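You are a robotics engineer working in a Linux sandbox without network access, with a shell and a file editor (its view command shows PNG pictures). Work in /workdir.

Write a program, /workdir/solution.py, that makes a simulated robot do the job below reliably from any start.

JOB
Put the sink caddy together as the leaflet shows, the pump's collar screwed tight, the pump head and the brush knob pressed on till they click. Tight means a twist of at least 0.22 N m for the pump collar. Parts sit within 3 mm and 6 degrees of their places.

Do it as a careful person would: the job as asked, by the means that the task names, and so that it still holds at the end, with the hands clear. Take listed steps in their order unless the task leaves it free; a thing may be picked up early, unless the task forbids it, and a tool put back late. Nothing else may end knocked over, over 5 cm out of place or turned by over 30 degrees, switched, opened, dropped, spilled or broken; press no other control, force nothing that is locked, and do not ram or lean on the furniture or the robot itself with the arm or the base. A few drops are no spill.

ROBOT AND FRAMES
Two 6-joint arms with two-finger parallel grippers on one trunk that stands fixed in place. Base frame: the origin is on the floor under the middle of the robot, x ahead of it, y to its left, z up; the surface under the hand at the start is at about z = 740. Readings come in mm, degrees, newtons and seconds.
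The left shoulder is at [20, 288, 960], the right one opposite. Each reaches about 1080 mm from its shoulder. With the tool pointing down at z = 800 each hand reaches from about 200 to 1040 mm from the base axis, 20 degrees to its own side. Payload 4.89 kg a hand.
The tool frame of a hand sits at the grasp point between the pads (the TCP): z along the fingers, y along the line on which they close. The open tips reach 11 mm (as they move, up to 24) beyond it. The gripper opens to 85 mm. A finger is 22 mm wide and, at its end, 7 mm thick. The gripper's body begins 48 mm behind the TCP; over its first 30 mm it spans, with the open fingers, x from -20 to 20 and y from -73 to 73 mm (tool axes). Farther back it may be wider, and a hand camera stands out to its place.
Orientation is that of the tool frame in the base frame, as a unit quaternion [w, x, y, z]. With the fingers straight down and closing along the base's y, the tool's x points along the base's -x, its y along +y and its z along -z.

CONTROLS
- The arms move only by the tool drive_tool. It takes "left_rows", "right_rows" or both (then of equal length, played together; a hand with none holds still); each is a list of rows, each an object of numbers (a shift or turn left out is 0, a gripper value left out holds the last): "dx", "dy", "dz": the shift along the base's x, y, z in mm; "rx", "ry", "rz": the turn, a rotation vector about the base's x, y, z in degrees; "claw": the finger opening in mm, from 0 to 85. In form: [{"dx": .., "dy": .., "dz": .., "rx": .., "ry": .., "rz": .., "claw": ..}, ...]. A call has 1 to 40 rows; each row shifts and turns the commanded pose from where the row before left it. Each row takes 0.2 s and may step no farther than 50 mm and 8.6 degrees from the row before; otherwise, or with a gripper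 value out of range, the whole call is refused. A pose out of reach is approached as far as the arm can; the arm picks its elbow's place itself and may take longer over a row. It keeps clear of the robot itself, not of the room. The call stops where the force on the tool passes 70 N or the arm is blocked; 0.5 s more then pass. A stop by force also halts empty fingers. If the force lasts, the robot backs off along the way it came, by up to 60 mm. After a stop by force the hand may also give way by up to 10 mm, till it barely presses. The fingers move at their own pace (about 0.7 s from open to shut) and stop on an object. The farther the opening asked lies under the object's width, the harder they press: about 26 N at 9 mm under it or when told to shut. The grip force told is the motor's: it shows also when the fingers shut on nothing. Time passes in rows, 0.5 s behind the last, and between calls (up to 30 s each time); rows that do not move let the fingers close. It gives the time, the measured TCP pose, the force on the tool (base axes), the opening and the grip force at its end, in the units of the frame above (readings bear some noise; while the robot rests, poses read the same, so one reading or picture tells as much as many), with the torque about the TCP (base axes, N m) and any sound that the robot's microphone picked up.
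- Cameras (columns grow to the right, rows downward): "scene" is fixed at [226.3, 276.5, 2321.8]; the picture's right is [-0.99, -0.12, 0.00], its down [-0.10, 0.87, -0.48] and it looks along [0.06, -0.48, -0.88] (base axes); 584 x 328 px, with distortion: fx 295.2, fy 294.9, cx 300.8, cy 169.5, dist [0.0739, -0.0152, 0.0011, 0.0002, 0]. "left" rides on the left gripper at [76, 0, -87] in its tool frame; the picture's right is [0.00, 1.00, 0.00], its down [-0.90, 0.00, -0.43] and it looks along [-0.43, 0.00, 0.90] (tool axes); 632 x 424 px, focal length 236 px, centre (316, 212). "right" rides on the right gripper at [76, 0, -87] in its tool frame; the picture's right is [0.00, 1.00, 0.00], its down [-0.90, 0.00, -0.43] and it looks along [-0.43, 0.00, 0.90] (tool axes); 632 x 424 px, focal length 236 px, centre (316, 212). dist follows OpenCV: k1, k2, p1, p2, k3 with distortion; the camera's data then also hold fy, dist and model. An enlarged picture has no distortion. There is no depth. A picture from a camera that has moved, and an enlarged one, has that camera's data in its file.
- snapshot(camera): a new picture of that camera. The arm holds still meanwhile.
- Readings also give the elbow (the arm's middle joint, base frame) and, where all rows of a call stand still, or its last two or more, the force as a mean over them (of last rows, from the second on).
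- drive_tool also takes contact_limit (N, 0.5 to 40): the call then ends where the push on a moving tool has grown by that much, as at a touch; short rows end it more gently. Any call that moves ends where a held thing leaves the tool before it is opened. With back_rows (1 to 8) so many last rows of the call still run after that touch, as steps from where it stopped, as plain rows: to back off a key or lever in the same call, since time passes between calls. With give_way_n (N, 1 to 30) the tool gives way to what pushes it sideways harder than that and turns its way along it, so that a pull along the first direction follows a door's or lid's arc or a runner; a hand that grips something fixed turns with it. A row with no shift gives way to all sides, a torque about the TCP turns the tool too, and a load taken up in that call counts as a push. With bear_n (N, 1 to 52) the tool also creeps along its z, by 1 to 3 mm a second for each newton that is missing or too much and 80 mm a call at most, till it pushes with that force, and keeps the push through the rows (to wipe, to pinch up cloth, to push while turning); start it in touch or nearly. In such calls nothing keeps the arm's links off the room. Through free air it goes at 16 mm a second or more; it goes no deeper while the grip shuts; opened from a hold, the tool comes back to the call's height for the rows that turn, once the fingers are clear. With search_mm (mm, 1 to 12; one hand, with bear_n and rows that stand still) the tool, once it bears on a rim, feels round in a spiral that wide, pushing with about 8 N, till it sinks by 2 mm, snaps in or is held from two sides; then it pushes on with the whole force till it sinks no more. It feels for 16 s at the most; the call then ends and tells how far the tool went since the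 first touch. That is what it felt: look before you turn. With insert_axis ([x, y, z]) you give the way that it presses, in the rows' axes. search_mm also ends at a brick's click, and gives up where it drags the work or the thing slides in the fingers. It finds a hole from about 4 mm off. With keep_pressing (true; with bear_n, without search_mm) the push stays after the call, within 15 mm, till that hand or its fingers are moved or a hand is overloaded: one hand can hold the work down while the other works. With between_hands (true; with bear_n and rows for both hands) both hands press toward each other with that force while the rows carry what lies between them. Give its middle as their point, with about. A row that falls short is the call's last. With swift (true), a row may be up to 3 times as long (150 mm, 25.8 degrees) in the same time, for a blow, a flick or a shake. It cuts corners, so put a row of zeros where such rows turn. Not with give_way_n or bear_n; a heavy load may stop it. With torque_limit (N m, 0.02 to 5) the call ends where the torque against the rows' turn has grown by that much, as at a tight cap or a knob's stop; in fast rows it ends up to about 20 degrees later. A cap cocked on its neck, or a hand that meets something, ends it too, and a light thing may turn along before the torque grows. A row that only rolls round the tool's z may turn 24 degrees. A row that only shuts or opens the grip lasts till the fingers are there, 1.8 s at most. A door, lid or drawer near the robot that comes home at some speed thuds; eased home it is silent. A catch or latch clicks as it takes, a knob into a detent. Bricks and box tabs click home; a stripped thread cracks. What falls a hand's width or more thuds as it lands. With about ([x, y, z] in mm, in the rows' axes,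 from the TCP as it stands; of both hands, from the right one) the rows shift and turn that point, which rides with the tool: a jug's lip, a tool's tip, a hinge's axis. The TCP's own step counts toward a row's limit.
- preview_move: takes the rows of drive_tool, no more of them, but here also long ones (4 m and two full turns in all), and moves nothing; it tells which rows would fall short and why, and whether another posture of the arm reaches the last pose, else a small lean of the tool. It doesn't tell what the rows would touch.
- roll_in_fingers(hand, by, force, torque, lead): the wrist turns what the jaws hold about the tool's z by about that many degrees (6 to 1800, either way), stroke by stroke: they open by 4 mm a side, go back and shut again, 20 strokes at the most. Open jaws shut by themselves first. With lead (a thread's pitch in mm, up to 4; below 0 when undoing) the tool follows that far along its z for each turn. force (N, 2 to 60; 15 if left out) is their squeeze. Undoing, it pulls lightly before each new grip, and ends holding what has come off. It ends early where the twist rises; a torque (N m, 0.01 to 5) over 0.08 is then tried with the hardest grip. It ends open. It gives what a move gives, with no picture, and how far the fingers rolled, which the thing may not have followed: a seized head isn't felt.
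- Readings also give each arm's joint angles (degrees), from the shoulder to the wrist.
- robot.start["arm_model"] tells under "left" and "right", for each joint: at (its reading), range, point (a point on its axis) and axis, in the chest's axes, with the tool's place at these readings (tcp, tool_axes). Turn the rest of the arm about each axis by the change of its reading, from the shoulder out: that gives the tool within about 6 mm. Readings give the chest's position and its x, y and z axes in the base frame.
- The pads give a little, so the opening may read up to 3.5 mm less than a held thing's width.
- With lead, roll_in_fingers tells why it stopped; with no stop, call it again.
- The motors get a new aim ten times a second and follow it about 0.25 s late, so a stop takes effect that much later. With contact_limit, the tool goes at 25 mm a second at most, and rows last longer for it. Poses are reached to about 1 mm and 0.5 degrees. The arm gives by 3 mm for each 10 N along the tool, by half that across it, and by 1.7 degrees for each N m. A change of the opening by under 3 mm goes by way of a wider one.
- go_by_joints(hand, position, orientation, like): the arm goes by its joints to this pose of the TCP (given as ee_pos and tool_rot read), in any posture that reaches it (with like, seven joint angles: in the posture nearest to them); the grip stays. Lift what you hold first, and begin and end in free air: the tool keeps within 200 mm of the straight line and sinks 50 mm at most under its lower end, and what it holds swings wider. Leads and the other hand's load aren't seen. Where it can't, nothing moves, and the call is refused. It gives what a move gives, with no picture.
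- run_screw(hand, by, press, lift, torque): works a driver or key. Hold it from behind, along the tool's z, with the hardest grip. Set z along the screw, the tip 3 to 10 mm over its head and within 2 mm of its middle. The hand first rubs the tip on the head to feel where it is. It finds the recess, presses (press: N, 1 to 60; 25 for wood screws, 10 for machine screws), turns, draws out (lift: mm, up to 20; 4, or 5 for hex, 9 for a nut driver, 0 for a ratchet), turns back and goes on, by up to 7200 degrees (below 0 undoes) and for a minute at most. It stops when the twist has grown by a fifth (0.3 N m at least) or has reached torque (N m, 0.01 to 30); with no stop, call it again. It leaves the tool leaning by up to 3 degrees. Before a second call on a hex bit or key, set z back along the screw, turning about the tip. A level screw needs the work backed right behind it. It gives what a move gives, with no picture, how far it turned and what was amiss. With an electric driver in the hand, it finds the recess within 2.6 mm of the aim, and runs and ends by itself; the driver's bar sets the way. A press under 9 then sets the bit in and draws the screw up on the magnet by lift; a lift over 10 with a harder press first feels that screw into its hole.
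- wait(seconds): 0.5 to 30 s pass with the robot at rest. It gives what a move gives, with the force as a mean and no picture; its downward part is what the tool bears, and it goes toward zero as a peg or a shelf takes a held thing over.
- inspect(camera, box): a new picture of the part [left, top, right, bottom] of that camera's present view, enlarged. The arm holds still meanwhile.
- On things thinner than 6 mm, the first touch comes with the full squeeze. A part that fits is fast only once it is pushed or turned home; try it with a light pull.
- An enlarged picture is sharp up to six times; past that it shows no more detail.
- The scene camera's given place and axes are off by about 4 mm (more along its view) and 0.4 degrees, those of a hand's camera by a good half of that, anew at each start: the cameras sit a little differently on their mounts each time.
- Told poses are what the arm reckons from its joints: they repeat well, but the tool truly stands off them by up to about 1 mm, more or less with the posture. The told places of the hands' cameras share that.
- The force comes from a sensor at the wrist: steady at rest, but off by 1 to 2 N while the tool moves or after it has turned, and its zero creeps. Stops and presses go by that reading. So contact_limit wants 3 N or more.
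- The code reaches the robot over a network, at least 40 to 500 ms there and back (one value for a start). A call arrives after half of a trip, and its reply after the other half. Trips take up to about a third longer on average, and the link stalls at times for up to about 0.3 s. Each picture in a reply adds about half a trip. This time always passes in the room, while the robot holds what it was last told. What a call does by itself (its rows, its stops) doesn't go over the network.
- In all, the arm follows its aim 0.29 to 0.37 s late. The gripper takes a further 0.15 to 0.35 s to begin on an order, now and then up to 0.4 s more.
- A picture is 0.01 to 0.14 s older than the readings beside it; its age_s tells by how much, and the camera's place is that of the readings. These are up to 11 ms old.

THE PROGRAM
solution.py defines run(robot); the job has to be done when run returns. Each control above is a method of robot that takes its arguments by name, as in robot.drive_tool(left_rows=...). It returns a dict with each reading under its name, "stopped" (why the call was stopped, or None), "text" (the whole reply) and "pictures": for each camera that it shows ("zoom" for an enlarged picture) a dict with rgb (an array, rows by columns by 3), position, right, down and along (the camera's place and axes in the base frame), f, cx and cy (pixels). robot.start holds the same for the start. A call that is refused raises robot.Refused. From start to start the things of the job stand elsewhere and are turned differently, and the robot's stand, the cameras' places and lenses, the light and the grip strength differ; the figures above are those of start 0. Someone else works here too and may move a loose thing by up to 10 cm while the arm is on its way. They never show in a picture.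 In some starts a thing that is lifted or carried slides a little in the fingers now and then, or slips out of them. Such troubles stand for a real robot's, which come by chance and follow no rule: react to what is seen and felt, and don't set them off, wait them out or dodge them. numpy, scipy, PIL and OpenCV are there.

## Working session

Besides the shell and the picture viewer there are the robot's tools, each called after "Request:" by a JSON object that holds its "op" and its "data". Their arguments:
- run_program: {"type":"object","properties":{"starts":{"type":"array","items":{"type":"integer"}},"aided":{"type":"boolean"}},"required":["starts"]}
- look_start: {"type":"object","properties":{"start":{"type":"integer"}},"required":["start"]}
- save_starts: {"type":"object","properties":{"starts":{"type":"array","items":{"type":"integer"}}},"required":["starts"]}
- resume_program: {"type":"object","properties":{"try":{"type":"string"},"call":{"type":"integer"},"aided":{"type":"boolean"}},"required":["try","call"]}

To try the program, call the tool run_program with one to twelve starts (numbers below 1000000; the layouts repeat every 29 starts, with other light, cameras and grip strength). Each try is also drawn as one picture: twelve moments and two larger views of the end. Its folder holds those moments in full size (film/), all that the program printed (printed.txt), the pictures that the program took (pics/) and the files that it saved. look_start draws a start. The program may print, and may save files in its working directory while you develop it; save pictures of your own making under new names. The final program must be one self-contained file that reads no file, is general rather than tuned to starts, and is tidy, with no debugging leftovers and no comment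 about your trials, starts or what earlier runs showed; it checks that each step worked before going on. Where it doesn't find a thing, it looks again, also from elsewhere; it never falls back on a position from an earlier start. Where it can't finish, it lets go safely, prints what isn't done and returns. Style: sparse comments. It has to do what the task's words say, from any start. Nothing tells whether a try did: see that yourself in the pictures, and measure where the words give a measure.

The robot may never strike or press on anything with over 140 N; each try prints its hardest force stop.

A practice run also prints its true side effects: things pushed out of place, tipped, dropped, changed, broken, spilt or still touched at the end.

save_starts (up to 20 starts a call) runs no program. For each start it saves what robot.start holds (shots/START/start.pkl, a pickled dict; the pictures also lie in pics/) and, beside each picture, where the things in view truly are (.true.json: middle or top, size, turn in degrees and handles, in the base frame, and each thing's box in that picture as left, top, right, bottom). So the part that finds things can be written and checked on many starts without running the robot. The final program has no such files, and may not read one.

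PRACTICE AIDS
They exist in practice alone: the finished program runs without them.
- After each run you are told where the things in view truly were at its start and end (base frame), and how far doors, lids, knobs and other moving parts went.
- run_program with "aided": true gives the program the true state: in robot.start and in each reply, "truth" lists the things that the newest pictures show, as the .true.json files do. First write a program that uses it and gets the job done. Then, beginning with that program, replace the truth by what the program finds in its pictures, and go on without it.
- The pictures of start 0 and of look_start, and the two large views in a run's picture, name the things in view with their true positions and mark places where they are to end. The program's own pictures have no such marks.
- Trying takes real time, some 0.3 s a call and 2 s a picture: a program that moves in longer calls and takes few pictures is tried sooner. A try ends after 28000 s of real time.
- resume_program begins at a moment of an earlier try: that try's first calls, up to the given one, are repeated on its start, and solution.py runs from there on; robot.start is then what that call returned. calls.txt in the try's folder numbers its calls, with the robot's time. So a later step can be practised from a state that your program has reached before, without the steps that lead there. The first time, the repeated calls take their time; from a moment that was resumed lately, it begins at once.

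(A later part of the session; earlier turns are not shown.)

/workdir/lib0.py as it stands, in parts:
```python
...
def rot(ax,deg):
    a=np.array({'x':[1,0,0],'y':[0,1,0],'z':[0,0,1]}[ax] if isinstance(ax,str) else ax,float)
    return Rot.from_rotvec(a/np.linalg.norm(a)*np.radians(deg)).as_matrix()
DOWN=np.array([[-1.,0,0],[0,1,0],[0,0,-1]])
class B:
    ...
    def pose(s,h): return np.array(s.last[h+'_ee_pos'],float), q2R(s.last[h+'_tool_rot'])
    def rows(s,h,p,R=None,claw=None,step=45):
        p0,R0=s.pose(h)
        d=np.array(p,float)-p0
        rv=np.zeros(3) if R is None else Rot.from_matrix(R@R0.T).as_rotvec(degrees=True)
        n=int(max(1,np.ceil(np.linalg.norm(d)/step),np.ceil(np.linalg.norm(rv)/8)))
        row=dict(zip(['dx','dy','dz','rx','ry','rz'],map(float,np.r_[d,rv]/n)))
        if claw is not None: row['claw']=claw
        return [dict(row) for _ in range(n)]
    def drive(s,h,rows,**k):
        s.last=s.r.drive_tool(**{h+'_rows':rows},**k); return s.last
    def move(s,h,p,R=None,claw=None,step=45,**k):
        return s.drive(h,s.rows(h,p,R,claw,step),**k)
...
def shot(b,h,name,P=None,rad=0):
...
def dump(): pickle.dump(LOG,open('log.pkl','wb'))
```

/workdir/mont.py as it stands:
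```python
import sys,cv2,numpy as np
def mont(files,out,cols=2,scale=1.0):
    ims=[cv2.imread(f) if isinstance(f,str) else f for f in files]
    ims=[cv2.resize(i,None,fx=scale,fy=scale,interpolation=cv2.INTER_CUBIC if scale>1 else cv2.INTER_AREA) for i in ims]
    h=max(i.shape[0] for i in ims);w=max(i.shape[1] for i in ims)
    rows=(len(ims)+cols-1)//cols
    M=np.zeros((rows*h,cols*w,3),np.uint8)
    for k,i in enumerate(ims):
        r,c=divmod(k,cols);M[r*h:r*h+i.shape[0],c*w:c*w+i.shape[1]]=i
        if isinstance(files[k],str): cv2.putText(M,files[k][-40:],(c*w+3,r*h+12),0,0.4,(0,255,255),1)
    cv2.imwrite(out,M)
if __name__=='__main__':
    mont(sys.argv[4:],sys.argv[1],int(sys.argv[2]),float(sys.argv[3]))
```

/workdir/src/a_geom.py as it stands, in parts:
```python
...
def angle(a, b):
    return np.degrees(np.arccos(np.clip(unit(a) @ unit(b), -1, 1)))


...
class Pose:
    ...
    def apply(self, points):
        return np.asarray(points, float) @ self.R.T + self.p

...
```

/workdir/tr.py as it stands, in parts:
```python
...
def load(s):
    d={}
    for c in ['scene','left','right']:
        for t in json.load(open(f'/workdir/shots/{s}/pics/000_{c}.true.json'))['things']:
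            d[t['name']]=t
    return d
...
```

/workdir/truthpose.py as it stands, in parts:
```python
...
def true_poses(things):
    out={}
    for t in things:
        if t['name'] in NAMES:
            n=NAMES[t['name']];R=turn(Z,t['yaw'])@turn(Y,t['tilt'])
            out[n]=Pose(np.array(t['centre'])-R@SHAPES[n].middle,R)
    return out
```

```bash
cd /workdir; cat src/b_parts.py src/c_hand.py
```

```text
# ---------------------------------------------------------------- the parts

SHAPES = {
    'caddy': Shape([block(119.8, 41.8, 1, 31.7)],
                   [rim(27.2, 27.2, 0, 31.7, (-83.1, 0)), bore(29.2, 31.7, at=(-12, 0)),
                    rim(41.3, 33.3, 0, 31.7, (73.1, 0))]),
    'rack': Shape([block(55, 60, 0, 22), lathe((8, 22), (8, 60), at=(25, 30)),
                   block(2.5, 24, 22, 36, at=(18.7, -30), seen=False),
                   block(2.5, 24, 22, 36, at=(31.3, -30), seen=False)],
                  [bore(7, 22, at=(-27.5, y)) for y in (-30, 30)]),
    'bottle': Shape([Solid([(z, 26 - cut, 26 - cut, 4.5 - cut) for z, cut in
                            ((0, 2), (2, 0), (84, 0), (86, 0.5), (87.4, 2), (88, 4))]),
                     lathe((13.3, 88), (13.3, 95), (14, 96), (14, 106), (13.5, 108))], [bore(10.2, 108)]),
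    'seal': Shape([lathe((14, 0), (14, 8))], [bore(10.3, 8)]),
    'barrel': Shape([lathe((3, 0), (3, 47), (9.5, 52), (9.5, 101)), lathe((14, 101), (14, 104))],
                    [bore(6.7, 104)]),
    'spring': Shape([lathe((5.4, 0), (5.4, 34))]),
    'piston': Shape([lathe((5.5, 0), (6.25, 1), (6.25, 14)), lathe((4.5, 14), (4.5, 49), (3.5, 50))]),
    'collar': Shape([lathe((18.4, 0), (18.4, 29))], [bore(18.1, 29), bore(6, 29)]),
    'head': Shape([lathe((13, 0), (13, 20), (11, 22)), block(4.5, 14, 12, 20, at=(0, -26))]),
    'cup': Shape([lathe((28, 0), (28, 36))], [bore(27.8, 36), bore(25.3, 36)]),
    'brush': Shape([lathe((21.5, 0), (21.5, 24), seen=False), lathe((22.5, 24), (22.5, 42), (19.5, 45)),
                    lathe((6, 45), (6, 56.5), (4.5, 58))]),
    'knob': Shape([lathe((12.5, 0), (12.5, 14), (17.7, 23), (17.7, 36), (15.5, 41), (10, 44.5), (2, 46))]),
    'grid': Shape([block(40, 32, 0, 3), block(38, 29.5, 3, 6, seen=False),
                   block(2.2, 26, 3, 32, at=(5.8, 0)), block(2.2, 26, 3, 32, at=(-5.8, 0))]),
    'fin': Shape([Solid([(z, 2.9, b, 0) for z, b in
                         ((0, 30), (57, 30), (64, 28.6), (69.7, 24.7), (73.6, 19), (75, 12))])]),
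}


# ---------------------------------------------------------------- the hand

DOWN = np.diag([-1.0, 1, -1])
CAMERA = Pose((76, 0, -87), turn(Y, -25.55) @ turn(Z, 90))
FOCAL, PICTURE = 235.6, np.array([632, 424])
OPEN = 85.0

# Edges of an open finger, y counted from its pad: the target for calibrating the hand's camera.
PAD_EDGES = np.array([[(-10.72, 0, -18), (-10.76, 0, 4)], [(-5, 0, 10.41), (5, 0, 10.41)],
                      [(9.5, 1.5, 9.43), (9.5, 6, 9.43)], [(11, 1.65, -25), (11, 1.63, 5)],
                      [(11, 6.74, -25), (11, 6.68, 5)], [(11, 2.3, -26.78), (11, 6, -26.78)]])


def tip_reach(opening):
    return np.sqrt(57.15 ** 2 - (opening / 2 - 5) ** 2) - 32.7


@lru_cache(None)
def hand_balls(opening):
    """The hand as rows of x, y, z, radius and the gap to keep round that ball; the pads come first."""
    h, t = opening / 2, tip_reach(opening)
    knuckle, heel = np.array([h + 8.5, t - 45]), np.array([h + 27, t - 52])
    crank = np.array([np.interp(opening, (0, 30, 60, 85), (56, 62, 65, 64)), -66 - 0.28 * opening])
    side = [(x, h + 3.5, t - d, 3.5, 1) for x in (-7.3, 0, 7.3) for d in np.linspace(3.5, 34, 6)]
    side += [(x, h + 10, t - d, 3.5, 1.5) for x in (-4.5, 4.5) for d in np.linspace(10, 36, 5)]
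    links = [*np.linspace(knuckle, (12, -81), 5), *np.linspace(heel, crank, 5), (knuckle + heel) / 2]
    side += [(x, y, z, 8, 3) for x in (-9, 9) for y, z in links]
    side += [(0, 12, -69, 21, 3), (0, 30, -86, 21, 3), (0, 48, -84, 12, 3)]
    both = np.repeat(side, 2, 0) * np.tile([[1] * 5, [1, -1, 1, 1, 1]], (len(side), 1))
    rest = [(24 * np.cos(a), 24 * np.sin(a), -114, 16, 4) for a in np.arange(8) * np.pi / 4]
    rest += [(0, 0, z, 41, 8) for z in range(-135, -270, -30)]
    rest += [(-43, y, z, 16, 4) for y in (-6, 6) for z in (-96, -114)]
    rest += [(81, -6, -101, 19, 5), (81, 6, -101, 19, 5), (55, 0, -116, 14, 4)]
    return np.r_[both, rest]


PAD_BALLS = 36


def hand_hides(P, opening, margin=1.5):
    """Which points, given in the tool's frame, the hand hides from its own camera."""
    balls = hand_balls(round(opening))
    balls = balls[balls[:, 2] > -100]
    C, span = balls[:, :3] - CAMERA.p, P - CAMERA.p
    ray = unit(span)
    ahead = ray @ C.T
    along = np.minimum(ahead, np.linalg.norm(span, axis=1)[:, None])
    return ((C * C).sum(1) - 2 * along * ahead + along ** 2 < (balls[:, 3] + margin * balls[:, 4]) ** 2).any(1)
```

```bash
cd /workdir; cat src/d_view.py; cat lib0.py dev.py truthpose.py tr.py
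```

```text
# ---------------------------------------------------------------- pictures

def tints(rgb):
    """Greenness, warmth and brightness on a log scale; the first two hardly change in a shadow."""
    r, g, b = cv2.split(np.log(cv2.GaussianBlur(rgb.astype(np.float32), (0, 0), 0.7) + 12))
    return cv2.merge([g - (r + b) / 2, r - b, (r + g + b) / 3])


def table_tint(tint):
    green = (abs(tint[..., 0] - 0.14) < 0.07) & (abs(tint[..., 1] - 0.12) < 0.3) & (tint[..., 2] > 4.2)
    return np.median(tint[green], 0) if green.mean() > 0.06 else None


class View:
    def __init__(self, picture, tool, mount, opening, usual_tint=None):
        self.rgb = np.ascontiguousarray(picture['rgb'], np.uint8)
        self.f, self.centre = picture['f'], np.array([picture['cx'], picture['cy']]) - 0.5
        self.size = np.array(self.rgb.shape[1::-1])
        self.tool, self.camera, self.opening = tool, tool @ mount, opening
        tint = tints(self.rgb)
        self.table_tint = table_tint(tint)
        reference = next(t for t in (self.table_tint, usual_tint, (0.12, 0.13, 5.0)) if t is not None)
        self.tint = tint - np.float32(reference)
        self.soft = cv2.GaussianBlur(24 * np.sqrt(self.rgb + np.float32(20)), (0, 0), 0.8)
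        self.maps = {}

    def project(self, P):
        q = self.camera.local(P)
        return q[..., :2] / np.maximum(q[..., 2:], 1) * self.f + self.centre

    def rays(self, uv):
        return np.c_[(uv - self.centre) / self.f, np.ones(len(uv))] @ self.camera.R.T

    def on_level(self, uv, z):
        ray = self.rays(uv)
        return self.camera.p + ray * ((z - self.camera.p[2]) / np.minimum(ray[:, 2:], -0.05))

    def shows(self, P):
        uv = self.project(P)
        return (uv > 3).all(1) & (uv < self.size - 4).all(1) & ~hand_hides(self.tool.local(P), self.opening)

    def sample(self, image, uv):
        """Values of an image at any array of places; zero outside it."""
        flat = uv.reshape(-1, 2).astype(np.float32)
        grid = np.pad(flat, ((0, -len(flat) % 512 or 512), (0, 0))).reshape(-1, 512, 2)
        values = cv2.remap(image, grid, None, cv2.INTER_LINEAR)
        return values.reshape(-1, *image.shape[2:])[:len(flat)].reshape(uv.shape[:-1] + image.shape[2:])

    @property
    def unhidden(self):
        if 'unhidden' not in self.maps:
            u, v = np.meshgrid(*(np.arange(1.5, n, 4) for n in self.size))
            far = self.camera.p + 500 * self.rays(np.c_[u.ravel(), v.ravel()])
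            hidden = hand_hides(self.tool.local(far), self.opening).reshape(u.shape).astype(np.uint8)
            hidden = cv2.resize(cv2.dilate(hidden, None), tuple(self.size), interpolation=cv2.INTER_NEAREST)
            self.maps['unhidden'] = np.float32(1 - hidden)
        return self.maps['unhidden']

    def colour(self, name):
        """How well each pixel fits the named colour, from 0 to 1."""
        if name not in self.maps:
            low, high = np.float32(COLOURS[name]).T
            inside = np.minimum(self.tint - low, high - self.tint) / np.float32([0.02, 0.1, 0.2])
            self.maps[name] = np.clip(inside.min(2) + 0.5, 0, 1)
        return self.maps[name]

    def steps(self, uv, normal, reach):
        """The strongest steps of colour across each point: their offsets in pixels, and their strengths."""
        s = np.arange(-np.ceil(reach) - 2, np.ceil(reach) + 3)
        line = uv[:, None] + s[:, None] * normal[:, None]
        beside = (normal[:, ::-1] * [1, -1])[:, None]
        profile = sum(self.sample(self.soft, np.clip(line + k * beside, 0, self.size - 1)) for k in (-1, 0, 1)) / 3
        slope = np.linalg.norm(profile[:, 2:] - profile[:, :-2], axis=2)
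        a, b, c = slope[:, :-2], slope[:, 1:-1], slope[:, 2:]
        offset = s[2:-2] + np.clip(0.5 * (a - c) / np.minimum(a - 2 * b + c, -1e-6), -1, 1)
        strength = ((b >= a) & (b > c)) * b ** 2 / (b ** 2 + 14 ** 2) * (0.7 + 0.3 * b / (b.max(1)[:, None] + 1e-6))
        best = np.argsort(-strength, 1)[:, :5]
        return np.take_along_axis(offset, best, 1), np.take_along_axis(strength, best, 1)


COLOURS = {'table': ((-0.03, 0.06), (-0.14, 0.17), (-1.3, 0.6))}


def nudged(pose, move, frame, about):
    R = Rotation.from_rotvec(frame @ move[3:], degrees=True).as_matrix()
    return pose.turned(R, about) + frame @ move[:3]


def edge_terms(view, P, tangent, outward, frame, about, reach):
    """Where steps lie near the model edges P, and how the edges move in the picture with the model's pose."""
    uv = view.project(P)
    normal = unit(view.project(P + 0.1 * tangent) - uv)[:, ::-1] * [1, -1]
    pull = np.stack([((view.project(P + 0.1 * e) - uv) * normal).sum(1) / 0.1 for e in np.eye(3)], 1)
    sign = np.where((pull * outward).sum(1) < 0, -1, 1)[:, None]
    normal, pull = normal * sign, pull * sign
    scale = np.linalg.norm(pull, axis=1)
    offset, strength = view.steps(uv, normal, reach * np.median(scale) + 2)
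    J = np.c_[pull @ frame, np.radians(np.cross(P - about, pull)) @ frame]
    return uv, normal, J, scale, offset, strength


def settle(J, scale, offset, strength, weight, spread, start, width):
    """The small move that lays the edges on the steps near them, and the support each edge then has."""
    free, move, rows = spread > 0, np.zeros(6), np.arange(len(J))
    for blur in np.geomspace(max(width, 0.2), 0.2, 6):
        sigma = np.hypot(blur * scale, 0.8)
        gap = offset - (J @ move)[:, None]
        likely = strength * np.exp(-0.5 * (gap / sigma[:, None]) ** 2)
        best = likely.argmax(1)
        w, A = weight * likely[rows, best] / sigma ** 2, J[:, free]
        prior = 1 / spread[free] ** 2
        move[free] += np.linalg.solve(A.T @ (A * w[:, None]) + np.diag(prior),
                                      A.T @ (w * gap[rows, best]) - prior * (start + move)[free])
    return move, likely[rows, best]


def calibrate(pictures, opening):
    """The camera's pose in the tool's frame, from pictures of the open fingers, and how well they fit."""
    ends = np.concatenate([(PAD_EDGES + [0, opening / 2, 0]) * [1, side, 1] for side in (1, -1)])
    P = np.concatenate([np.linspace(a, b, 14) for a, b in ends])
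    tangent = np.repeat(unit(ends[:, 1] - ends[:, 0]), 14, 0)
    views = [View(picture, Pose(), CAMERA, opening) for picture in pictures]
    spread, results = np.array([3, 3, 6, 0.3, 0.3, 0.3]), []
    for depth in (0, -4, 4):
        total = np.array([0, 0, depth, 0, 0, 0.0])
        for reach in (2.5, 1, 0.4):
            hand, terms = nudged(Pose(), total, CAMERA.R, CAMERA.p), []
            for view in views:
                uv = view.project(hand.apply(P))
                shown = (uv > 5).all(1) & (uv < view.size - 6).all(1)
                T = tangent[shown] @ hand.R.T
                terms.append(edge_terms(view, hand.apply(P[shown]), T, T, CAMERA.R, CAMERA.p, reach)[2:])
            move, support = settle(*map(np.concatenate, zip(*terms)), 20, spread, total, reach / 2)
            total += move
        results.append((nudged(Pose(), total, CAMERA.R, CAMERA.p).inv() @ CAMERA, support.mean()))
    return max(results, key=lambda result: result[1])
import numpy as np, cv2, pickle, time
from scipy.spatial.transform import Rotation as Rot
def q2R(q): return Rot.from_quat([q[1],q[2],q[3],q[0]]).as_matrix()
def R2q(R):
    q=Rot.from_matrix(R).as_quat(); return [q[3],q[0],q[1],q[2]]
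def rot(ax,deg):
    a=np.array({'x':[1,0,0],'y':[0,1,0],'z':[0,0,1]}[ax] if isinstance(ax,str) else ax,float)
    return Rot.from_rotvec(a/np.linalg.norm(a)*np.radians(deg)).as_matrix()
DOWN=np.array([[-1.,0,0],[0,1,0],[0,0,-1]])
class B:
    def __init__(s,robot): s.r=robot; s.last=robot.start
    def pose(s,h): return np.array(s.last[h+'_ee_pos'],float), q2R(s.last[h+'_tool_rot'])
    def rows(s,h,p,R=None,claw=None,step=45):
        p0,R0=s.pose(h)
        d=np.array(p,float)-p0
        rv=np.zeros(3) if R is None else Rot.from_matrix(R@R0.T).as_rotvec(degrees=True)
        n=int(max(1,np.ceil(np.linalg.norm(d)/step),np.ceil(np.linalg.norm(rv)/8)))
        row=dict(zip(['dx','dy','dz','rx','ry','rz'],map(float,np.r_[d,rv]/n)))
        if claw is not None: row['claw']=claw
        return [dict(row) for _ in range(n)]
    def drive(s,h,rows,**k):
        s.last=s.r.drive_tool(**{h+'_rows':rows},**k); return s.last
    def move(s,h,p,R=None,claw=None,step=45,**k):
        return s.drive(h,s.rows(h,p,R,claw,step),**k)
def proj(c,P):
    d=np.atleast_2d(P)-np.array(c['position']); z=d@np.array(c['along'])
    return np.stack([c['cx']+c['f']*(d@np.array(c['right']))/z, c['cy']+c['f']*(d@np.array(c['down']))/z],-1)
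def save(name,c,flip=True):
    im=c['rgb'][...,::-1]
    cv2.imwrite(name,im[::-1,::-1] if flip else im)
CAM_P=np.array([76.,0,-87]); _s,_c=0.4314,0.9022
CAM_R=np.array([[0,1,0],[-_c,0,-_s],[-_s,0,_c]]).T
def camof(p,R):
    A=R@CAM_R
    return dict(position=p+R@CAM_P,right=A[:,0],down=A[:,1],along=A[:,2],f=235.6,cx=316,cy=212)
def ik(h,p,R):
    m=np.diag([1,1 if h=='right' else -1,1.])
    p=m@p; z=m@R[:,2]; x=m@R[:,0]
    W=p-242*z-np.array([60,-420,960.])
    j1=np.arctan2(W[1],W[0])-np.arcsin(133.3/np.hypot(*W[:2]))
    n=np.array([-np.sin(j1),np.cos(j1),0]); e=np.cross(z,n); e/=np.linalg.norm(e)
    w=W-99.7*e-133.3*n
    return np.linalg.norm(w), np.degrees(np.arctan2(np.cross(e,-x)@z,-x@e))
LOG=[]
def shot(b,h,name,P=None,rad=0):
    p,R=b.pose(h)
    if P is None:
        r=b.r.snapshot(camera=h); c=r['pictures'][h]
    else:
        cm=camof(p,R); u=proj(cm,P)[0]; d=(P-cm['position'])@cm['along']
        k=max(rad*235.6/d*1.15,35.4)
        box=[max(0,u[0]-k*1.49),max(0,u[1]-k),min(632,u[0]+k*1.49),min(424,u[1]+k)]
        r=b.r.inspect(camera=h,box=[float(v) for v in box]); c=r['pictures']['zoom']
    LOG.append(dict(name=name,hand=h,p=p,R=R,cam=c,w=b.last[h+'_grip_width'],truth=r.get('truth'),j=b.last[h+'_joint angles']))
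    save('%02d_%s.png'%(len(LOG)-1,name.replace(' ','_')),c)
    return r
def dump(): pickle.dump(LOG,open('log.pkl','wb'))
import glob,pickle,json,sys,os,time
for f in sorted(glob.glob('/workdir/src/*.py')): exec(compile(open(f).read(),f,'exec'))
exec(open('/workdir/truthpose.py').read())
from mont import mont
from tr import load
np.set_printoptions(precision=2,suppress=True,linewidth=200)
NAMES={'sink caddy':'caddy','parts rack':'rack','soap bottle':'bottle','neck seal':'seal','pump barrel':'barrel','pump spring':'spring','pump piston':'piston','pump collar':'collar','pump head':'head','brush cup':'cup','brush head':'brush','brush knob':'knob','drain grid':'grid','sponge fin':'fin'}
def true_poses(things):
    out={}
    for t in things:
        if t['name'] in NAMES:
            n=NAMES[t['name']];R=turn(Z,t['yaw'])@turn(Y,t['tilt'])
            out[n]=Pose(np.array(t['centre'])-R@SHAPES[n].middle,R)
    return out
import json,glob,os
def load(s):
    d={}
    for c in ['scene','left','right']:
        for t in json.load(open(f'/workdir/shots/{s}/pics/000_{c}.true.json'))['things']:
            d[t['name']]=t
    return d
if __name__=='__main__':
  for s in sorted(map(int,os.listdir('shots')),key=lambda s:(s%29,s)):
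    d=load(s)
    print(s%29,s,'caddy',d['sink caddy']['centre'][:2],d['sink caddy']['yaw'],'rack',d.get('parts rack',{}).get('centre'),[(n,t['centre'],t['yaw'],t['tilt']) for n,t in d.items() if t['tilt'] or t['foot_top_z'][0] not in (740,762)])
```

View /workdir/start0/pics/000_right.png

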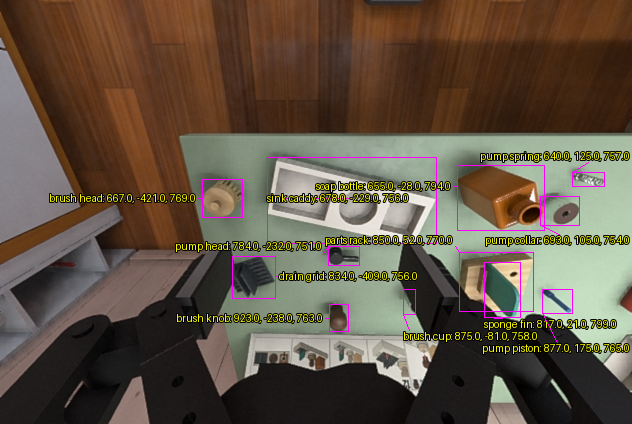

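```bash
cd /workdir; ls view pics | head -80; python3 -c "
from tr import load
for s in (1,):
  for n,t in load(s).items(): print(t)
"; cat shots/1/pics/000_scene.true.json | python3 -c "import json,sys; d=json.load(sys.stdin); print([k for k in d])"
```

```text
pics:

view:
a.png
b.png
c.png
l0.png
l1.png
l2.png
{'name': 'sink caddy', 'centre': [763.0, -46.0, 756.0], 'size': [240.0, 84.0, 32.0], 'yaw': -91.0, 'tilt': 0, 'foot_top_z': [740.0, 772.0], 'box': [311, 247, 442, 291]}
{'name': 'drain grid', 'centre': [822.0, -281.0, 756.0], 'size': [80.0, 64.0, 32.0], 'yaw': -56.0, 'tilt': 0, 'foot_top_z': [740.0, 772.0], 'box': [235, 268, 282, 307]}
{'name': 'sponge fin', 'centre': [893.0, 118.0, 799.0], 'size': [6.0, 60.0, 75.0], 'yaw': -84.0, 'tilt': 0, 'foot_top_z': [762.0, 837.0]}
{'name': 'brush cup', 'centre': [692.0, -244.0, 758.0], 'size': [56.0, 56.0, 36.0], 'yaw': -110.0, 'tilt': 0, 'foot_top_z': [740.0, 776.0], 'box': [250, 221, 285, 257]}
{'name': 'brush head', 'centre': [661.0, 7.0, 769.0], 'size': [45.0, 45.0, 58.0], 'yaw': -82.0, 'tilt': 0, 'foot_top_z': [740.0, 798.0], 'box': [393, 208, 428, 242]}
{'name': 'soap bottle', 'centre': [875.0, 31.0, 794.0], 'size': [52.0, 52.0, 108.0], 'yaw': 158.0, 'tilt': 0, 'foot_top_z': [740.0, 848.0], 'box': [386, 294, 428, 356]}
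{'name': 'neck seal', 'centre': [902.0, 276.0, 744.0], 'size': [28.0, 28.0, 8.0], 'yaw': 42.0, 'tilt': 0, 'foot_top_z': [740.0, 748.0], 'box': [500, 308, 516, 320]}
{'name': 'pump barrel', 'centre': [960.0, 125.0, 814.0], 'size': [28.0, 28.0, 104.0], 'yaw': -84.0, 'tilt': 0, 'foot_top_z': [762.0, 866.0]}
{'name': 'pump spring', 'centre': [765.0, 132.0, 757.0], 'size': [11.0, 11.0, 34.0], 'yaw': -141.0, 'tilt': 0, 'foot_top_z': [740.0, 774.0], 'box': [456, 262, 472, 278]}
{'name': 'pump piston', 'centre': [963.0, 29.0, 765.0], 'size': [13.0, 13.0, 50.0], 'yaw': 131.0, 'tilt': 0, 'foot_top_z': [740.0, 790.0], 'box': [392, 331, 403, 353]}
{'name': 'brush knob', 'centre': [911.0, -159.0, 763.0], 'size': [36.0, 36.0, 46.0], 'yaw': -58.0, 'tilt': 0, 'foot_top_z': [740.0, 786.0], 'box': [307, 312, 324, 337]}
{'name': 'pump collar', 'centre': [845.0, 325.0, 754.0], 'size': [37.0, 37.0, 29.0], 'yaw': -84.0, 'tilt': 0, 'foot_top_z': [740.0, 769.0], 'box': [529, 287, 560, 311]}
{'name': 'pump head', 'centre': [771.0, 238.0, 751.0], 'size': [26.0, 53.0, 22.0], 'yaw': -2.0, 'tilt': 0, 'foot_top_z': [740.0, 762.0], 'box': [502, 261, 532, 278]}
{'name': 'cracked seal', 'centre': [700.0, 470.0, 745.0], 'size': [51.0, 51.0, 10.0], 'yaw': -90.0, 'tilt': 0, 'foot_top_z': [740.0, 750.0]}
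{'name': 'new seal', 'centre': [700.0, 560.0, 745.0], 'size': [51.0, 51.0, 10.0], 'yaw': -90.0, 'tilt': 0, 'foot_top_z': [740.0, 750.0]}
['time_s', 'things']
```

```bash
cd /workdir; cat > t5.py <<'E'
exec(open('dev.py').read())
for s in range(29):
    P=true_poses(load(s).values())
    o=[]
    for n,p in P.items():
        if n in('rack',): continue
        r=np.hypot(p.p[0]-60,p.p[1]+420); l=np.hypot(p.p[0]-60,p.p[1]-420)
        o.append((n,int(min(r,l)),'R' if r<l else 'L',int(max(r,l))))
    c=P['caddy']
    pk=[c.apply((x,0,0)) for x in(-83,-12,73)]
    print(s,'max',max(x[1] for x in o),'barrel tilt',round(angle(P['barrel'].axis,Z)) if 'barrel' in P else None,'pockets R',[int(np.hypot(p[0]-60,p[1]+420)) for p in pk],'L',[int(np.hypot(p[0]-60,p[1]-420)) for p in pk],'yaw',round(c.yaw), ' '.join('%s%d%s'%(x[0][:3],x[1],x[2]) for x in o if x[1]>880))
E
python3 t5.py
```

```text
0 max 973 barrel tilt 0 pockets R [693, 653, 612] L [854, 889, 937] yaw -104 cup882R sea973L bar910L kno881R
1 max 984 barrel tilt 0 pockets R [839, 802, 763] L [801, 837, 884] yaw -91 fin886L bot903L bar947L pis984L kno890R
2 max 926 barrel tilt 87 pockets R [856, 819, 782] L [812, 848, 895] yaw -90 fin901L bru898R bar926L
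3 max 938 barrel tilt 90 pockets R [769, 742, 718] L [825, 871, 931] yaw -86 fin894L bot938R bar927L
4 max 963 barrel tilt 85 pockets R [860, 803, 739] L [841, 776, 700] yaw 175 bru963R sea910R kno910R
5 max 850 barrel tilt 0 pockets R [768, 814, 874] L [859, 929, 1013] yaw -26 
6 max 1054 barrel tilt 0 pockets R [916, 848, 767] L [890, 868, 849] yaw -136 fin993L bot983R bar1054L spr903L pis904R
7 max 933 barrel tilt 85 pockets R [721, 783, 860] L [748, 804, 874] yaw 3 bru918R hea933R
8 max 916 barrel tilt 90 pockets R [760, 817, 889] L [834, 899, 977] yaw -10 bar890L pis916L
9 max 947 barrel tilt 0 pockets R [806, 776, 749] L [863, 904, 958] yaw -90 fin910L bru924R bar947L hea881R
10 max 968 barrel tilt 90 pockets R [814, 774, 731] L [815, 847, 892] yaw -96 bot923R col968L
11 max 961 barrel tilt 0 pockets R [878, 833, 785] L [876, 898, 932] yaw -102 bru938R bot961R bar924L
12 max 1017 barrel tilt 85 pockets R [767, 801, 848] L [661, 613, 562] yaw 105 bar903L hea1017L
13 max 932 barrel tilt 85 pockets R [824, 795, 767] L [878, 918, 971] yaw -90 cup904R bar932L
14 max 924 barrel tilt 0 pockets R [771, 814, 871] L [812, 780, 750] yaw 84 col924L
15 max 909 barrel tilt 0 pockets R [932, 872, 801] L [1004, 938, 861] yaw 171 bar909L
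16 max 976 barrel tilt 0 pockets R [814, 822, 838] L [979, 1040, 1115] yaw -69 sea976R bar902R pis902R
17 max 940 barrel tilt 0 pockets R [944, 881, 808] L [923, 860, 786] yaw -179 cup917R sea940L
18 max 853 barrel tilt 85 pockets R [760, 786, 824] L [827, 779, 726] yaw 99 
19 max 989 barrel tilt 0 pockets R [869, 826, 780] L [773, 802, 844] yaw -93 cup903R sea905R bar905L pis989L
20 max 927 barrel tilt 0 pockets R [747, 710, 674] L [748, 791, 847] yaw -89 bru927R
21 max 919 barrel tilt 0 pockets R [821, 883, 959] L [822, 884, 960] yaw 0 cad894R pis919L
22 max 967 barrel tilt 0 pockets R [921, 850, 765] L [805, 773, 742] yaw -141 fin907L bot884L bar967L spr912L hea958L
23 max 953 barrel tilt 113 pockets R [740, 810, 894] L [958, 1007, 1069] yaw 6 bar953L
24 max 954 barrel tilt 0 pockets R [832, 804, 777] L [838, 880, 935] yaw -86 sea954R bar883L kno891R
25 max 914 barrel tilt 90 pockets R [826, 788, 749] L [813, 848, 895] yaw -93 bru882R sea914L
26 max 953 barrel tilt 0 pockets R [864, 825, 783] L [736, 771, 819] yaw -87 cup953R bru911L bot925R
27 max 987 barrel tilt 0 pockets R [796, 848, 914] L [764, 830, 911] yaw -10 cup987R pis898L
28 max 961 barrel tilt 0 pockets R [896, 826, 744] L [758, 739, 725] yaw -130 bot961L bar892L pis958L
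```

```bash
cd /workdir; head -c 600 solution.py; echo; tail -30 solution.py; cat mont.py; python3 -c "
from tr import load
for n,t in load(5).items(): print(n,t['centre'],t['yaw'])
"; ls runs/010_start1; head -20 runs/010_start1/calls.txt
```

```text
import numpy as np, cv2, pickle, time
from scipy.spatial.transform import Rotation as Rot
def q2R(q): return Rot.from_quat([q[1],q[2],q[3],q[0]]).as_matrix()
def R2q(R):
    q=Rot.from_matrix(R).as_quat(); return [q[3],q[0],q[1],q[2]]
def rot(ax,deg):
    a=np.array({'x':[1,0,0],'y':[0,1,0],'z':[0,0,1]}[ax] if isinstance(ax,str) else ax,float)
    return Rot.from_rotvec(a/np.linalg.norm(a)*np.radians(deg)).as_matrix()
DOWN=np.array([[-1.,0,0],[0,1,0],[0,0,-1]])
class B:
    def __init__(s,robot): s.r=robot; s.last=robot.start
    def pose(s,h): return np.array(s.last[h+'_ee_pos'],float), q2R(s
    m=np.diag([1,1 if h=='right' else -1,1.])
    p=m@p; z=m@R[:,2]; x=m@R[:,0]
    W=p-242*z-np.array([60,-420,960.])
    j1=np.arctan2(W[1],W[0])-np.arcsin(133.3/np.hypot(*W[:2]))
    n=np.array([-np.sin(j1),np.cos(j1),0]); e=np.cross(z,n); e/=np.linalg.norm(e)
    w=W-99.7*e-133.3*n
    return np.linalg.norm(w), np.degrees(np.arctan2(np.cross(e,-x)@z,-x@e))
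LOG=[]
def shot(b,h,name,P=None,rad=0):
    p,R=b.pose(h)
    if P is None:
        r=b.r.snapshot(camera=h); c=r['pictures'][h]
    else:
        cm=camof(p,R); u=proj(cm,P)[0]; d=(P-cm['position'])@cm['along']
        k=max(rad*235.6/d*1.15,35.4)
        box=[max(0,u[0]-k*1.49),max(0,u[1]-k),min(632,u[0]+k*1.49),min(424,u[1]+k)]
        r=b.r.inspect(camera=h,box=[float(v) for v in box]); c=r['pictures']['zoom']
    LOG.append(dict(name=name,hand=h,p=p,R=R,cam=c,w=b.last[h+'_grip_width'],truth=r.get('truth'),j=b.last[h+'_joint angles']))
    save('%02d_%s.png'%(len(LOG)-1,name.replace(' ','_')),c)
    return r
def dump(): pickle.dump(LOG,open('log.pkl','wb'))
def run(robot):
    b=B(robot)
    b.move('left',[600,200,950],DOWN)
    R=rot('z',90)@rot('y',-55)@DOWN
    b.move('right',[600,-150,1010],R)
    for yaw,w in((0,85),(-90,85),(-90,30),(0,30)):
        b.drive('left',b.rows('left',[600,200,950],rot('z',yaw)@DOWN,claw=w)+[{},{},{}])
        shot(b,'right','hand',np.array([600,200,1020.]),100 if (yaw,w)!=(0,30) else 260);LOG[-1]['other']=b.pose('left')
    dump()
import sys,cv2,numpy as np
def mont(files,out,cols=2,scale=1.0):
    ims=[cv2.imread(f) if isinstance(f,str) else f for f in files]
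    ims=[cv2.resize(i,None,fx=scale,fy=scale,interpolation=cv2.INTER_CUBIC if scale>1 else cv2.INTER_AREA) for i in ims]
    h=max(i.shape[0] for i in ims);w=max(i.shape[1] for i in ims)
    rows=(len(ims)+cols-1)//cols
    M=np.zeros((rows*h,cols*w,3),np.uint8)
    for k,i in enumerate(ims):
        r,c=divmod(k,cols);M[r*h:r*h+i.shape[0],c*w:c*w+i.shape[1]]=i
        if isinstance(files[k],str): cv2.putText(M,files[k][-40:],(c*w+3,r*h+12),0,0.4,(0,255,255),1)
    cv2.imwrite(out,M)
if __name__=='__main__':
    mont(sys.argv[4:],sys.argv[1],int(sys.argv[2]),float(sys.argv[3]))
sink caddy [828.0, -124.0, 756.0] -26.0
drain grid [634.0, -312.0, 756.0] -70.0
sponge fin [743.0, 101.0, 799.0] -126.0
brush cup [901.0, -290.0, 758.0] 85.0
brush head [648.0, -175.0, 769.0] -91.0
soap bottle [636.0, 277.0, 794.0] 92.0
neck seal [715.0, 277.0, 744.0] 121.0
pump barrel [799.0, 61.0, 814.0] -126.0
pump spring [705.0, 216.0, 757.0] -70.0
pump piston [737.0, 218.0, 765.0] 121.0
brush knob [755.0, -256.0, 763.0] -57.0
pump collar [733.0, 401.0, 754.0] -30.0
pump head [662.0, 4.0, 751.0] 98.0
parts rack [789.0, 99.0, 770.0] -126.0
cracked seal [700.0, 470.0, 745.0] -90.0
new seal [700.0, 560.0, 745.0] -90.0
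00_hand.png
01_hand.png
02_hand.png
03_hand.png
calls.txt
film
film.png
log.pkl
pics
printed.txt
solution.py
1 1.8 s drive_tool
2 5.3 s drive_tool
3 6.9 s drive_tool
4 7.2 s inspect
5 11.2 s drive_tool
6 11.5 s inspect
7 13.3 s drive_tool
8 13.6 s inspect
9 17.6 s drive_tool
10 17.9 s inspect
```

View /workdir/shots/5/pics/000_left.png

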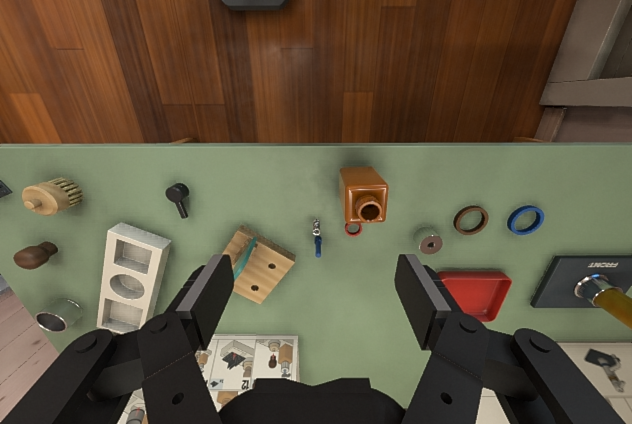

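```bash
cd /workdir; cat > explib.py <<'E'
NAMES={'sink caddy':'caddy','parts rack':'rack','soap bottle':'bottle','neck seal':'seal','pump barrel':'barrel','pump spring':'spring','pump piston':'piston','pump collar':'collar','pump head':'head','brush cup':'cup','brush head':'brush','brush knob':'knob','drain grid':'grid','sponge fin':'fin'}
def tip(w): return np.sqrt(57.15**2-(w/2-5)**2)-32.7
class E(B):
    def __init__(s,robot):
        B.__init__(s,robot); s.T={}; s.f=open('log.txt','w'); s.see()
    def log(s,*a): print(*a,file=s.f,flush=True)
    def upd(s,r):
        for t in r.get('truth') or []:
            if t['name'] in NAMES: s.T[NAMES[t['name']]]=t
    def see(s): s.upd(s.r.start) if not s.T else 0; s.upd(s.r.snapshot(camera='scene'))
    def c(s,n): return np.array(s.T[n]['centre'],float)
    def st(s,h,tag):
        L=s.last
        s.log(tag,'pos',L[h+'_ee_pos'],'F',L[h+'_ft_force'],'M',L[h+'_moment'],'w',L[h+'_grip_width'],'gf',L[h+'_grip_force'],'stop',L['stopped'],'|',[l for l in L['text'].split('\n') if not l.startswith(('left_','right_','time_s','chest'))])
    def tr(s,*ns):
        for n in ns: t=s.T[n]; s.log('   truth',n,t['centre'],t['yaw'],t['tilt'],t['foot_top_z'])
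    def fine(s,h,p,R=None,claw=None):
        s.drive(h,s.rows(h,p,R,claw)+[{},{}])
        for k in range(3):
            if np.linalg.norm(s.pose(h)[0]-p)<0.3: break
            s.drive(h,s.rows(h,p,R)+[{},{}])
    def pick(s,h,n,level,w,yaw=0,op=None,at=None,sq=None):
        c=s.c(n) if at is None else at; z=s.T[n]['foot_top_z'][0]+level+tip(w); R=rot('z',yaw)@DOWN
        s.move(h,[c[0],c[1],1000],R,op or min(85,w+20))
        s.fine(h,np.array([c[0],c[1],z]),R)
        s.drive(h,[{'claw':0 if sq is None else w-sq}]); s.st(h,'grip '+n)
        s.move(h,[c[0],c[1],1020]); s.st(h,'lift')
        s.off=level+tip(w)
    def pocket(s,x):
        return s.c('caddy')+rot('z',s.T['caddy']['yaw'])@[x,0,0]
    def over(s,h,xy,foot,yaw=0):
        R=rot('z',yaw)@DOWN
        s.move(h,[xy[0],xy[1],max(1020,foot+s.off)],R)
        s.fine(h,np.array([xy[0],xy[1],foot+s.off]),R)
    def foot(s,h): return round(s.pose(h)[0][2]-s.off,1)
    def down(s,h,d,lim=5,n=None):
        n=n or int(np.ceil(d/4))
        s.drive(h,[{'dz':-d/n}]*n,contact_limit=lim); s.st(h,'down %s foot %s'%(d,s.foot(h)))
    def free(s,h,w,up=60):
        s.drive(h,[{'claw':w}]); s.move(h,s.pose(h)[0]+[0,0,up])
    def pic(s,h,name,P,rad): s.upd(shot(s,h,name,np.array(P,float),rad))
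    def park(s,h):
        p=s.pose(h)[0]; s.move(h,[p[0],p[1],1050]); s.move(h,[400,380 if h=='left' else -380,1050],DOWN)
E
cat > e1.py <<'E'
def run(robot):
    e=E(robot); L,R='left','right'
    cy=e.T['caddy']['yaw']; pk=e.pocket(-83.1)
    e.move(R,[pk[0]-60,pk[1]-230,930],rot('z',75)@rot('y',-50)@DOWN)
    e.pick(L,'bottle',58,52,yaw=e.T['bottle']['yaw']-90)
    e.over(L,pk,776,cy)
    e.down(L,40); e.pic(R,'bottle',pk+[0,0,40],90); e.tr('bottle','caddy')
    if e.foot(L)>765:
        e.drive(L,[{}]*3,bear_n=10,search_mm=4); e.st(L,'search foot %s'%e.foot(L))
    e.move(L,e.pose(L)[0]+[0,0,3])
    p0=e.pose(L)[0]
    for ax in (0,1):
      for sg in (1,-1):
        d=rot('z',cy)[:,ax]*sg
        e.drive(L,[{'dx':d[0]*.3,'dy':d[1]*.3}]*12,contact_limit=3); e.st(L,'side %d %d: %.1f'%(ax,sg,(e.pose(L)[0]-p0)@d)); e.fine(L,p0)
    e.down(L,6)
    e.free(L,75,80); e.pic(R,'bottle',pk+[0,0,40],90); e.tr('bottle','caddy')
    e.pick(L,'seal',1.5,28,yaw=0)
    b=e.c('bottle'); top=e.T['bottle']['foot_top_z'][1]
    e.over(L,b,top+4); e.pic(R,'seal',[*b[:2],top],30); e.pic(L,'seal',[*b[:2],top],30)
    e.down(L,14,n=14); e.pic(R,'seal',[*b[:2],top],30); e.tr('seal','bottle')
    e.free(L,45); e.pic(R,'seal',[*b[:2],top],30); e.pic(L,'seal',[*b[:2],top],30); e.tr('seal','bottle')
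    e.move(L,[760,80,1000]); e.upd(robot.snapshot(camera=L))
    e.pick(L,'barrel',92,28,yaw=e.T['rack']['yaw']+90)
    e.over(L,b,top+14); e.pic(R,'barrel',[*b[:2],top+40],70)
    e.down(L,125); e.pic(R,'barrel',[*b[:2],top],30); e.tr('barrel','seal','bottle')
    e.free(L,45); e.pic(R,'barrel',[*b[:2],top],30); e.pic(L,'barrel',[*b[:2],top],30); e.tr('barrel','seal','bottle')
    dump()
E
cat lib0.py explib.py e1.py > solution.py
```

```text
(no output)
```

Request:
{"op": "run_program", "data": {"starts": [5], "aided": true}}

```text
start 5: the program ran to its end; ended at 100 s after 68 calls; force stops 0; side effects: none; picture: runs/011_start5/film.png
truly, at the start (base frame, mm): sink caddy middle [828.0, -124.0, 756.0], turned -26.0 degrees; drain grid middle [634.0, -312.0, 756.0], turned -70.0 degrees; sponge fin middle [743.0, 101.0, 799.0], turned -126.0 degrees; brush cup middle [901.0, -290.0, 758.0], turned 85.0 degrees; brush head middle [648.0, -175.0, 769.0], turned -91.0 degrees; soap bottle middle [636.0, 277.0, 794.0], turned 92.0 degrees; neck seal middle [715.0, 277.0, 744.0], turned 121.0 degrees; pump barrel middle [799.0, 61.0, 814.0], turned -126.0 degrees; pump spring middle [705.0, 216.0, 757.0], turned -70.0 degrees; pump piston middle [737.0, 218.0, 765.0], turned 121.0 degrees; brush knob middle [755.0, -256.0, 763.0], turned -57.0 degrees; pump collar middle [733.0, 401.0, 754.0], turned -30.0 degrees; pump head middle [662.0, 4.0, 751.0], turned 98.0 degrees; parts rack middle [789.0, 99.0, 770.0], turned -126.0 degrees; cracked seal middle [700.0, 470.0, 745.0], turned -90.0 degrees; new seal middle [700.0, 560.0, 745.0], turned -90.0 degrees
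truly, at the end (base frame, mm): sink caddy middle [828.0, -124.0, 756.0], turned -26.0 degrees; drain grid middle [634.0, -312.0, 756.0], turned -70.0 degrees; sponge fin middle [743.0, 101.0, 799.0], turned -126.0 degrees; brush cup middle [901.0, -290.0, 758.0], turned 85.0 degrees; brush head middle [648.0, -175.0, 769.0], turned -91.0 degrees; soap bottle middle [753.0, -87.0, 805.0], turned 64.0 degrees; neck seal middle [753.0, -87.0, 863.0], turned 122.0 degrees; pump barrel middle [753.0, -87.0, 819.0], turned -89.0 degrees; pump spring middle [705.0, 216.0, 757.0], turned -70.0 degrees; pump piston middle [737.0, 218.0, 765.0], turned 121.0 degrees; brush knob middle [755.0, -256.0, 763.0], turned -57.0 degrees; pump collar middle [733.0, 401.0, 754.0], turned -30.0 degrees; pump head middle [662.0, 4.0, 751.0], turned 98.0 degrees; parts rack middle [789.0, 99.0, 770.0], turned -126.0 degrees; leaflet middle [1074.0, -36.0, 873.0], turned -91.0 degrees
```

```bash
cd /workdir; cut -c1-420 runs/011_start5/log.txt; python3 mont.py view/a.png 4 0.6 runs/011_start5/[0-9]*.png
```

```text
grip bottle pos [635.9, 277.2, 818.7] F [0.7, -0.1, 0.7] M [0.0, 0.03, 0.0] w 52.0 gf 25.2 stop None | ["left joints allow a turn about the tool's z of: [170.0, -170.0]"]
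lift pos [635.6, 277.2, 1019.4] F [0.6, -0.1, -0.5] M [0.04, 0.12, -0.02] w 52.0 gf 25.8 stop None | ["left joints allow a turn about the tool's z of: [170.0, -170.0]"]
down 40 foot 751.0 pos [752.4, -87.7, 829.5] F [0.5, 0.2, 0.5] M [-0.04, -0.01, 0.02] w 52.0 gf 25.9 stop stopped in row 9 (left hand): the force on the tool changed by as much as was asked; the commanded pose now lies on the row's line, as far along as the tool got | ["left joints allow a turn about the tool's z of: [170.0, -170.0]", "stopped in row 9 (left hand): the force on the tool changed by as much as was aske
   truth bottle [753.0, -87.0, 805.0] 64.0 0 [751.0, 859.0]
   truth caddy [828.0, -124.0, 756.0] -26.0 0 [740.0, 772.0]
side 0 1: 1.8 pos [754.1, -88.4, 831.9] F [-1.5, 0.4, -0.7] M [0.0, -0.08, 0.0] w 52.0 gf 25.9 stop stopped in row 9 (left hand): the force on the tool changed by as much as was asked; the commanded pose now lies on the row's line, as far along as the tool got | ["left joints allow a turn about the tool's z of: [170.0, -170.0]", "stopped in row 9 (left hand): the force on the tool changed by as much as was asked; the
side 0 -1: 0.2 pos [752.5, -87.1, 832.7] F [1.2, -0.1, -0.3] M [-0.13, -0.04, 0.0] w 52.0 gf 26.2 stop stopped in row 7 (left hand): the force on the tool changed by as much as was asked; the commanded pose now lies on the row's line, as far along as the tool got | ["left joints allow a turn about the tool's z of: [170.0, -170.0]", "stopped in row 7 (left hand): the force on the tool changed by as much as was asked; 
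side 1 1: 0.8 pos [752.8, -87.0, 831.5] F [0.5, -1.3, -0.8] M [-0.06, 0.03, -0.01] w 52.0 gf 25.6 stop stopped in row 10 (left hand): the force on the tool changed by as much as was asked; the commanded pose now lies on the row's line, as far along as the tool got | ["left joints allow a turn about the tool's z of: [170.0, -170.0]", "stopped in row 10 (left hand): the force on the tool changed by as much as was asked
side 1 -1: 1.2 pos [752.0, -88.8, 833.2] F [0.9, 0.8, -0.6] M [0.03, 0.01, 0.0] w 52.0 gf 25.9 stop stopped in row 11 (left hand): the force on the tool changed by as much as was asked; the commanded pose now lies on the row's line, as far along as the tool got | ["left joints allow a turn about the tool's z of: [170.0, -170.0]", "stopped in row 11 (left hand): the force on the tool changed by as much as was asked; t
down 6 foot 750.9 pos [752.6, -87.8, 829.4] F [0.3, -0.1, 0.8] M [-0.02, 0.05, 0.01] w 52.0 gf 25.6 stop stopped in row 2 (left hand): the force on the tool changed by as much as was asked; the commanded pose now lies on the row's line, as far along as the tool got | ["left joints allow a turn about the tool's z of: [170.0, -170.0]", "stopped in row 2 (left hand): the force on the tool changed by as much as was asked
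   truth bottle [753.0, -87.0, 805.0] 64.0 0 [751.0, 859.0]
   truth caddy [828.0, -124.0, 756.0] -26.0 0 [740.0, 772.0]
grip seal pos [714.8, 277.1, 765.8] F [0.5, -0.6, -0.3] M [0.1, 0.02, 0.0] w 28.1 gf 26.2 stop None | ["left joints allow a turn about the tool's z of: [170.0, -170.0]"]
lift pos [715.2, 277.0, 1019.9] F [0.3, -0.5, -0.5] M [0.08, -0.02, 0.02] w 28.1 gf 25.8 stop None | ["left joints allow a turn about the tool's z of: [170.0, -170.0]"]
down 14 foot 858.8 pos [753.0, -87.3, 884.0] F [-0.4, -0.2, 0.3] M [0.06, -0.02, 0.0] w 28.1 gf 25.5 stop stopped in row 9 (left hand): the force on the tool changed by as much as was asked; the commanded pose now lies on the row's line, as far along as the tool got | ["left joints allow a turn about the tool's z of: [200.0, -140.0]", "stopped in row 9 (left hand): the force on the tool changed by as much as was aske
   truth seal [753.0, -87.0, 863.0] 122.0 2 [859.0, 868.0]
   truth bottle [753.0, -87.0, 805.0] 64.0 0 [751.0, 859.0]
   truth seal [752.0, -87.0, 863.0] 122.0 0 [859.0, 867.0]
   truth bottle [753.0, -87.0, 805.0] 64.0 0 [751.0, 859.0]
grip barrel pos [798.8, 61.0, 877.7] F [-0.4, 1.0, 0.2] M [-0.14, 0.02, 0.01] w 28.1 gf 25.8 stop None | ["left joints allow a turn about the tool's z of: [150.0, -190.0]"]
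lift pos [799.0, 61.0, 1020.2] F [0.0, 1.1, -1.1] M [-0.17, 0.09, -0.03] w 28.1 gf 26.2 stop None | ["left joints allow a turn about the tool's z of: [150.0, -190.0]"]
down 125 foot 773.5 pos [752.8, -87.3, 889.2] F [-0.1, 0.3, 1.4] M [-0.07, 0.0, 0.02] w 28.1 gf 26.6 stop stopped in row 28 (left hand): the force on the tool changed by as much as was asked; the commanded pose now lies on the row's line, as far along as the tool got | ["left joints allow a turn about the tool's z of: [200.0, -140.0]", "stopped in row 28 (left hand): the force on the tool changed by as much as was as
   truth barrel [753.0, -87.0, 825.0] -89.0 0 [773.0, 877.0]
   truth seal [752.0, -87.0, 863.0] 122.0 0 [859.0, 867.0]
   truth bottle [753.0, -87.0, 805.0] 64.0 0 [751.0, 859.0]
   truth barrel [753.0, -87.0, 819.0] -89.0 0 [767.0, 871.0]
   truth seal [753.0, -87.0, 863.0] 122.0 0 [859.0, 867.0]
   truth bottle [753.0, -87.0, 805.0] 64.0 0 [751.0, 859.0]
```

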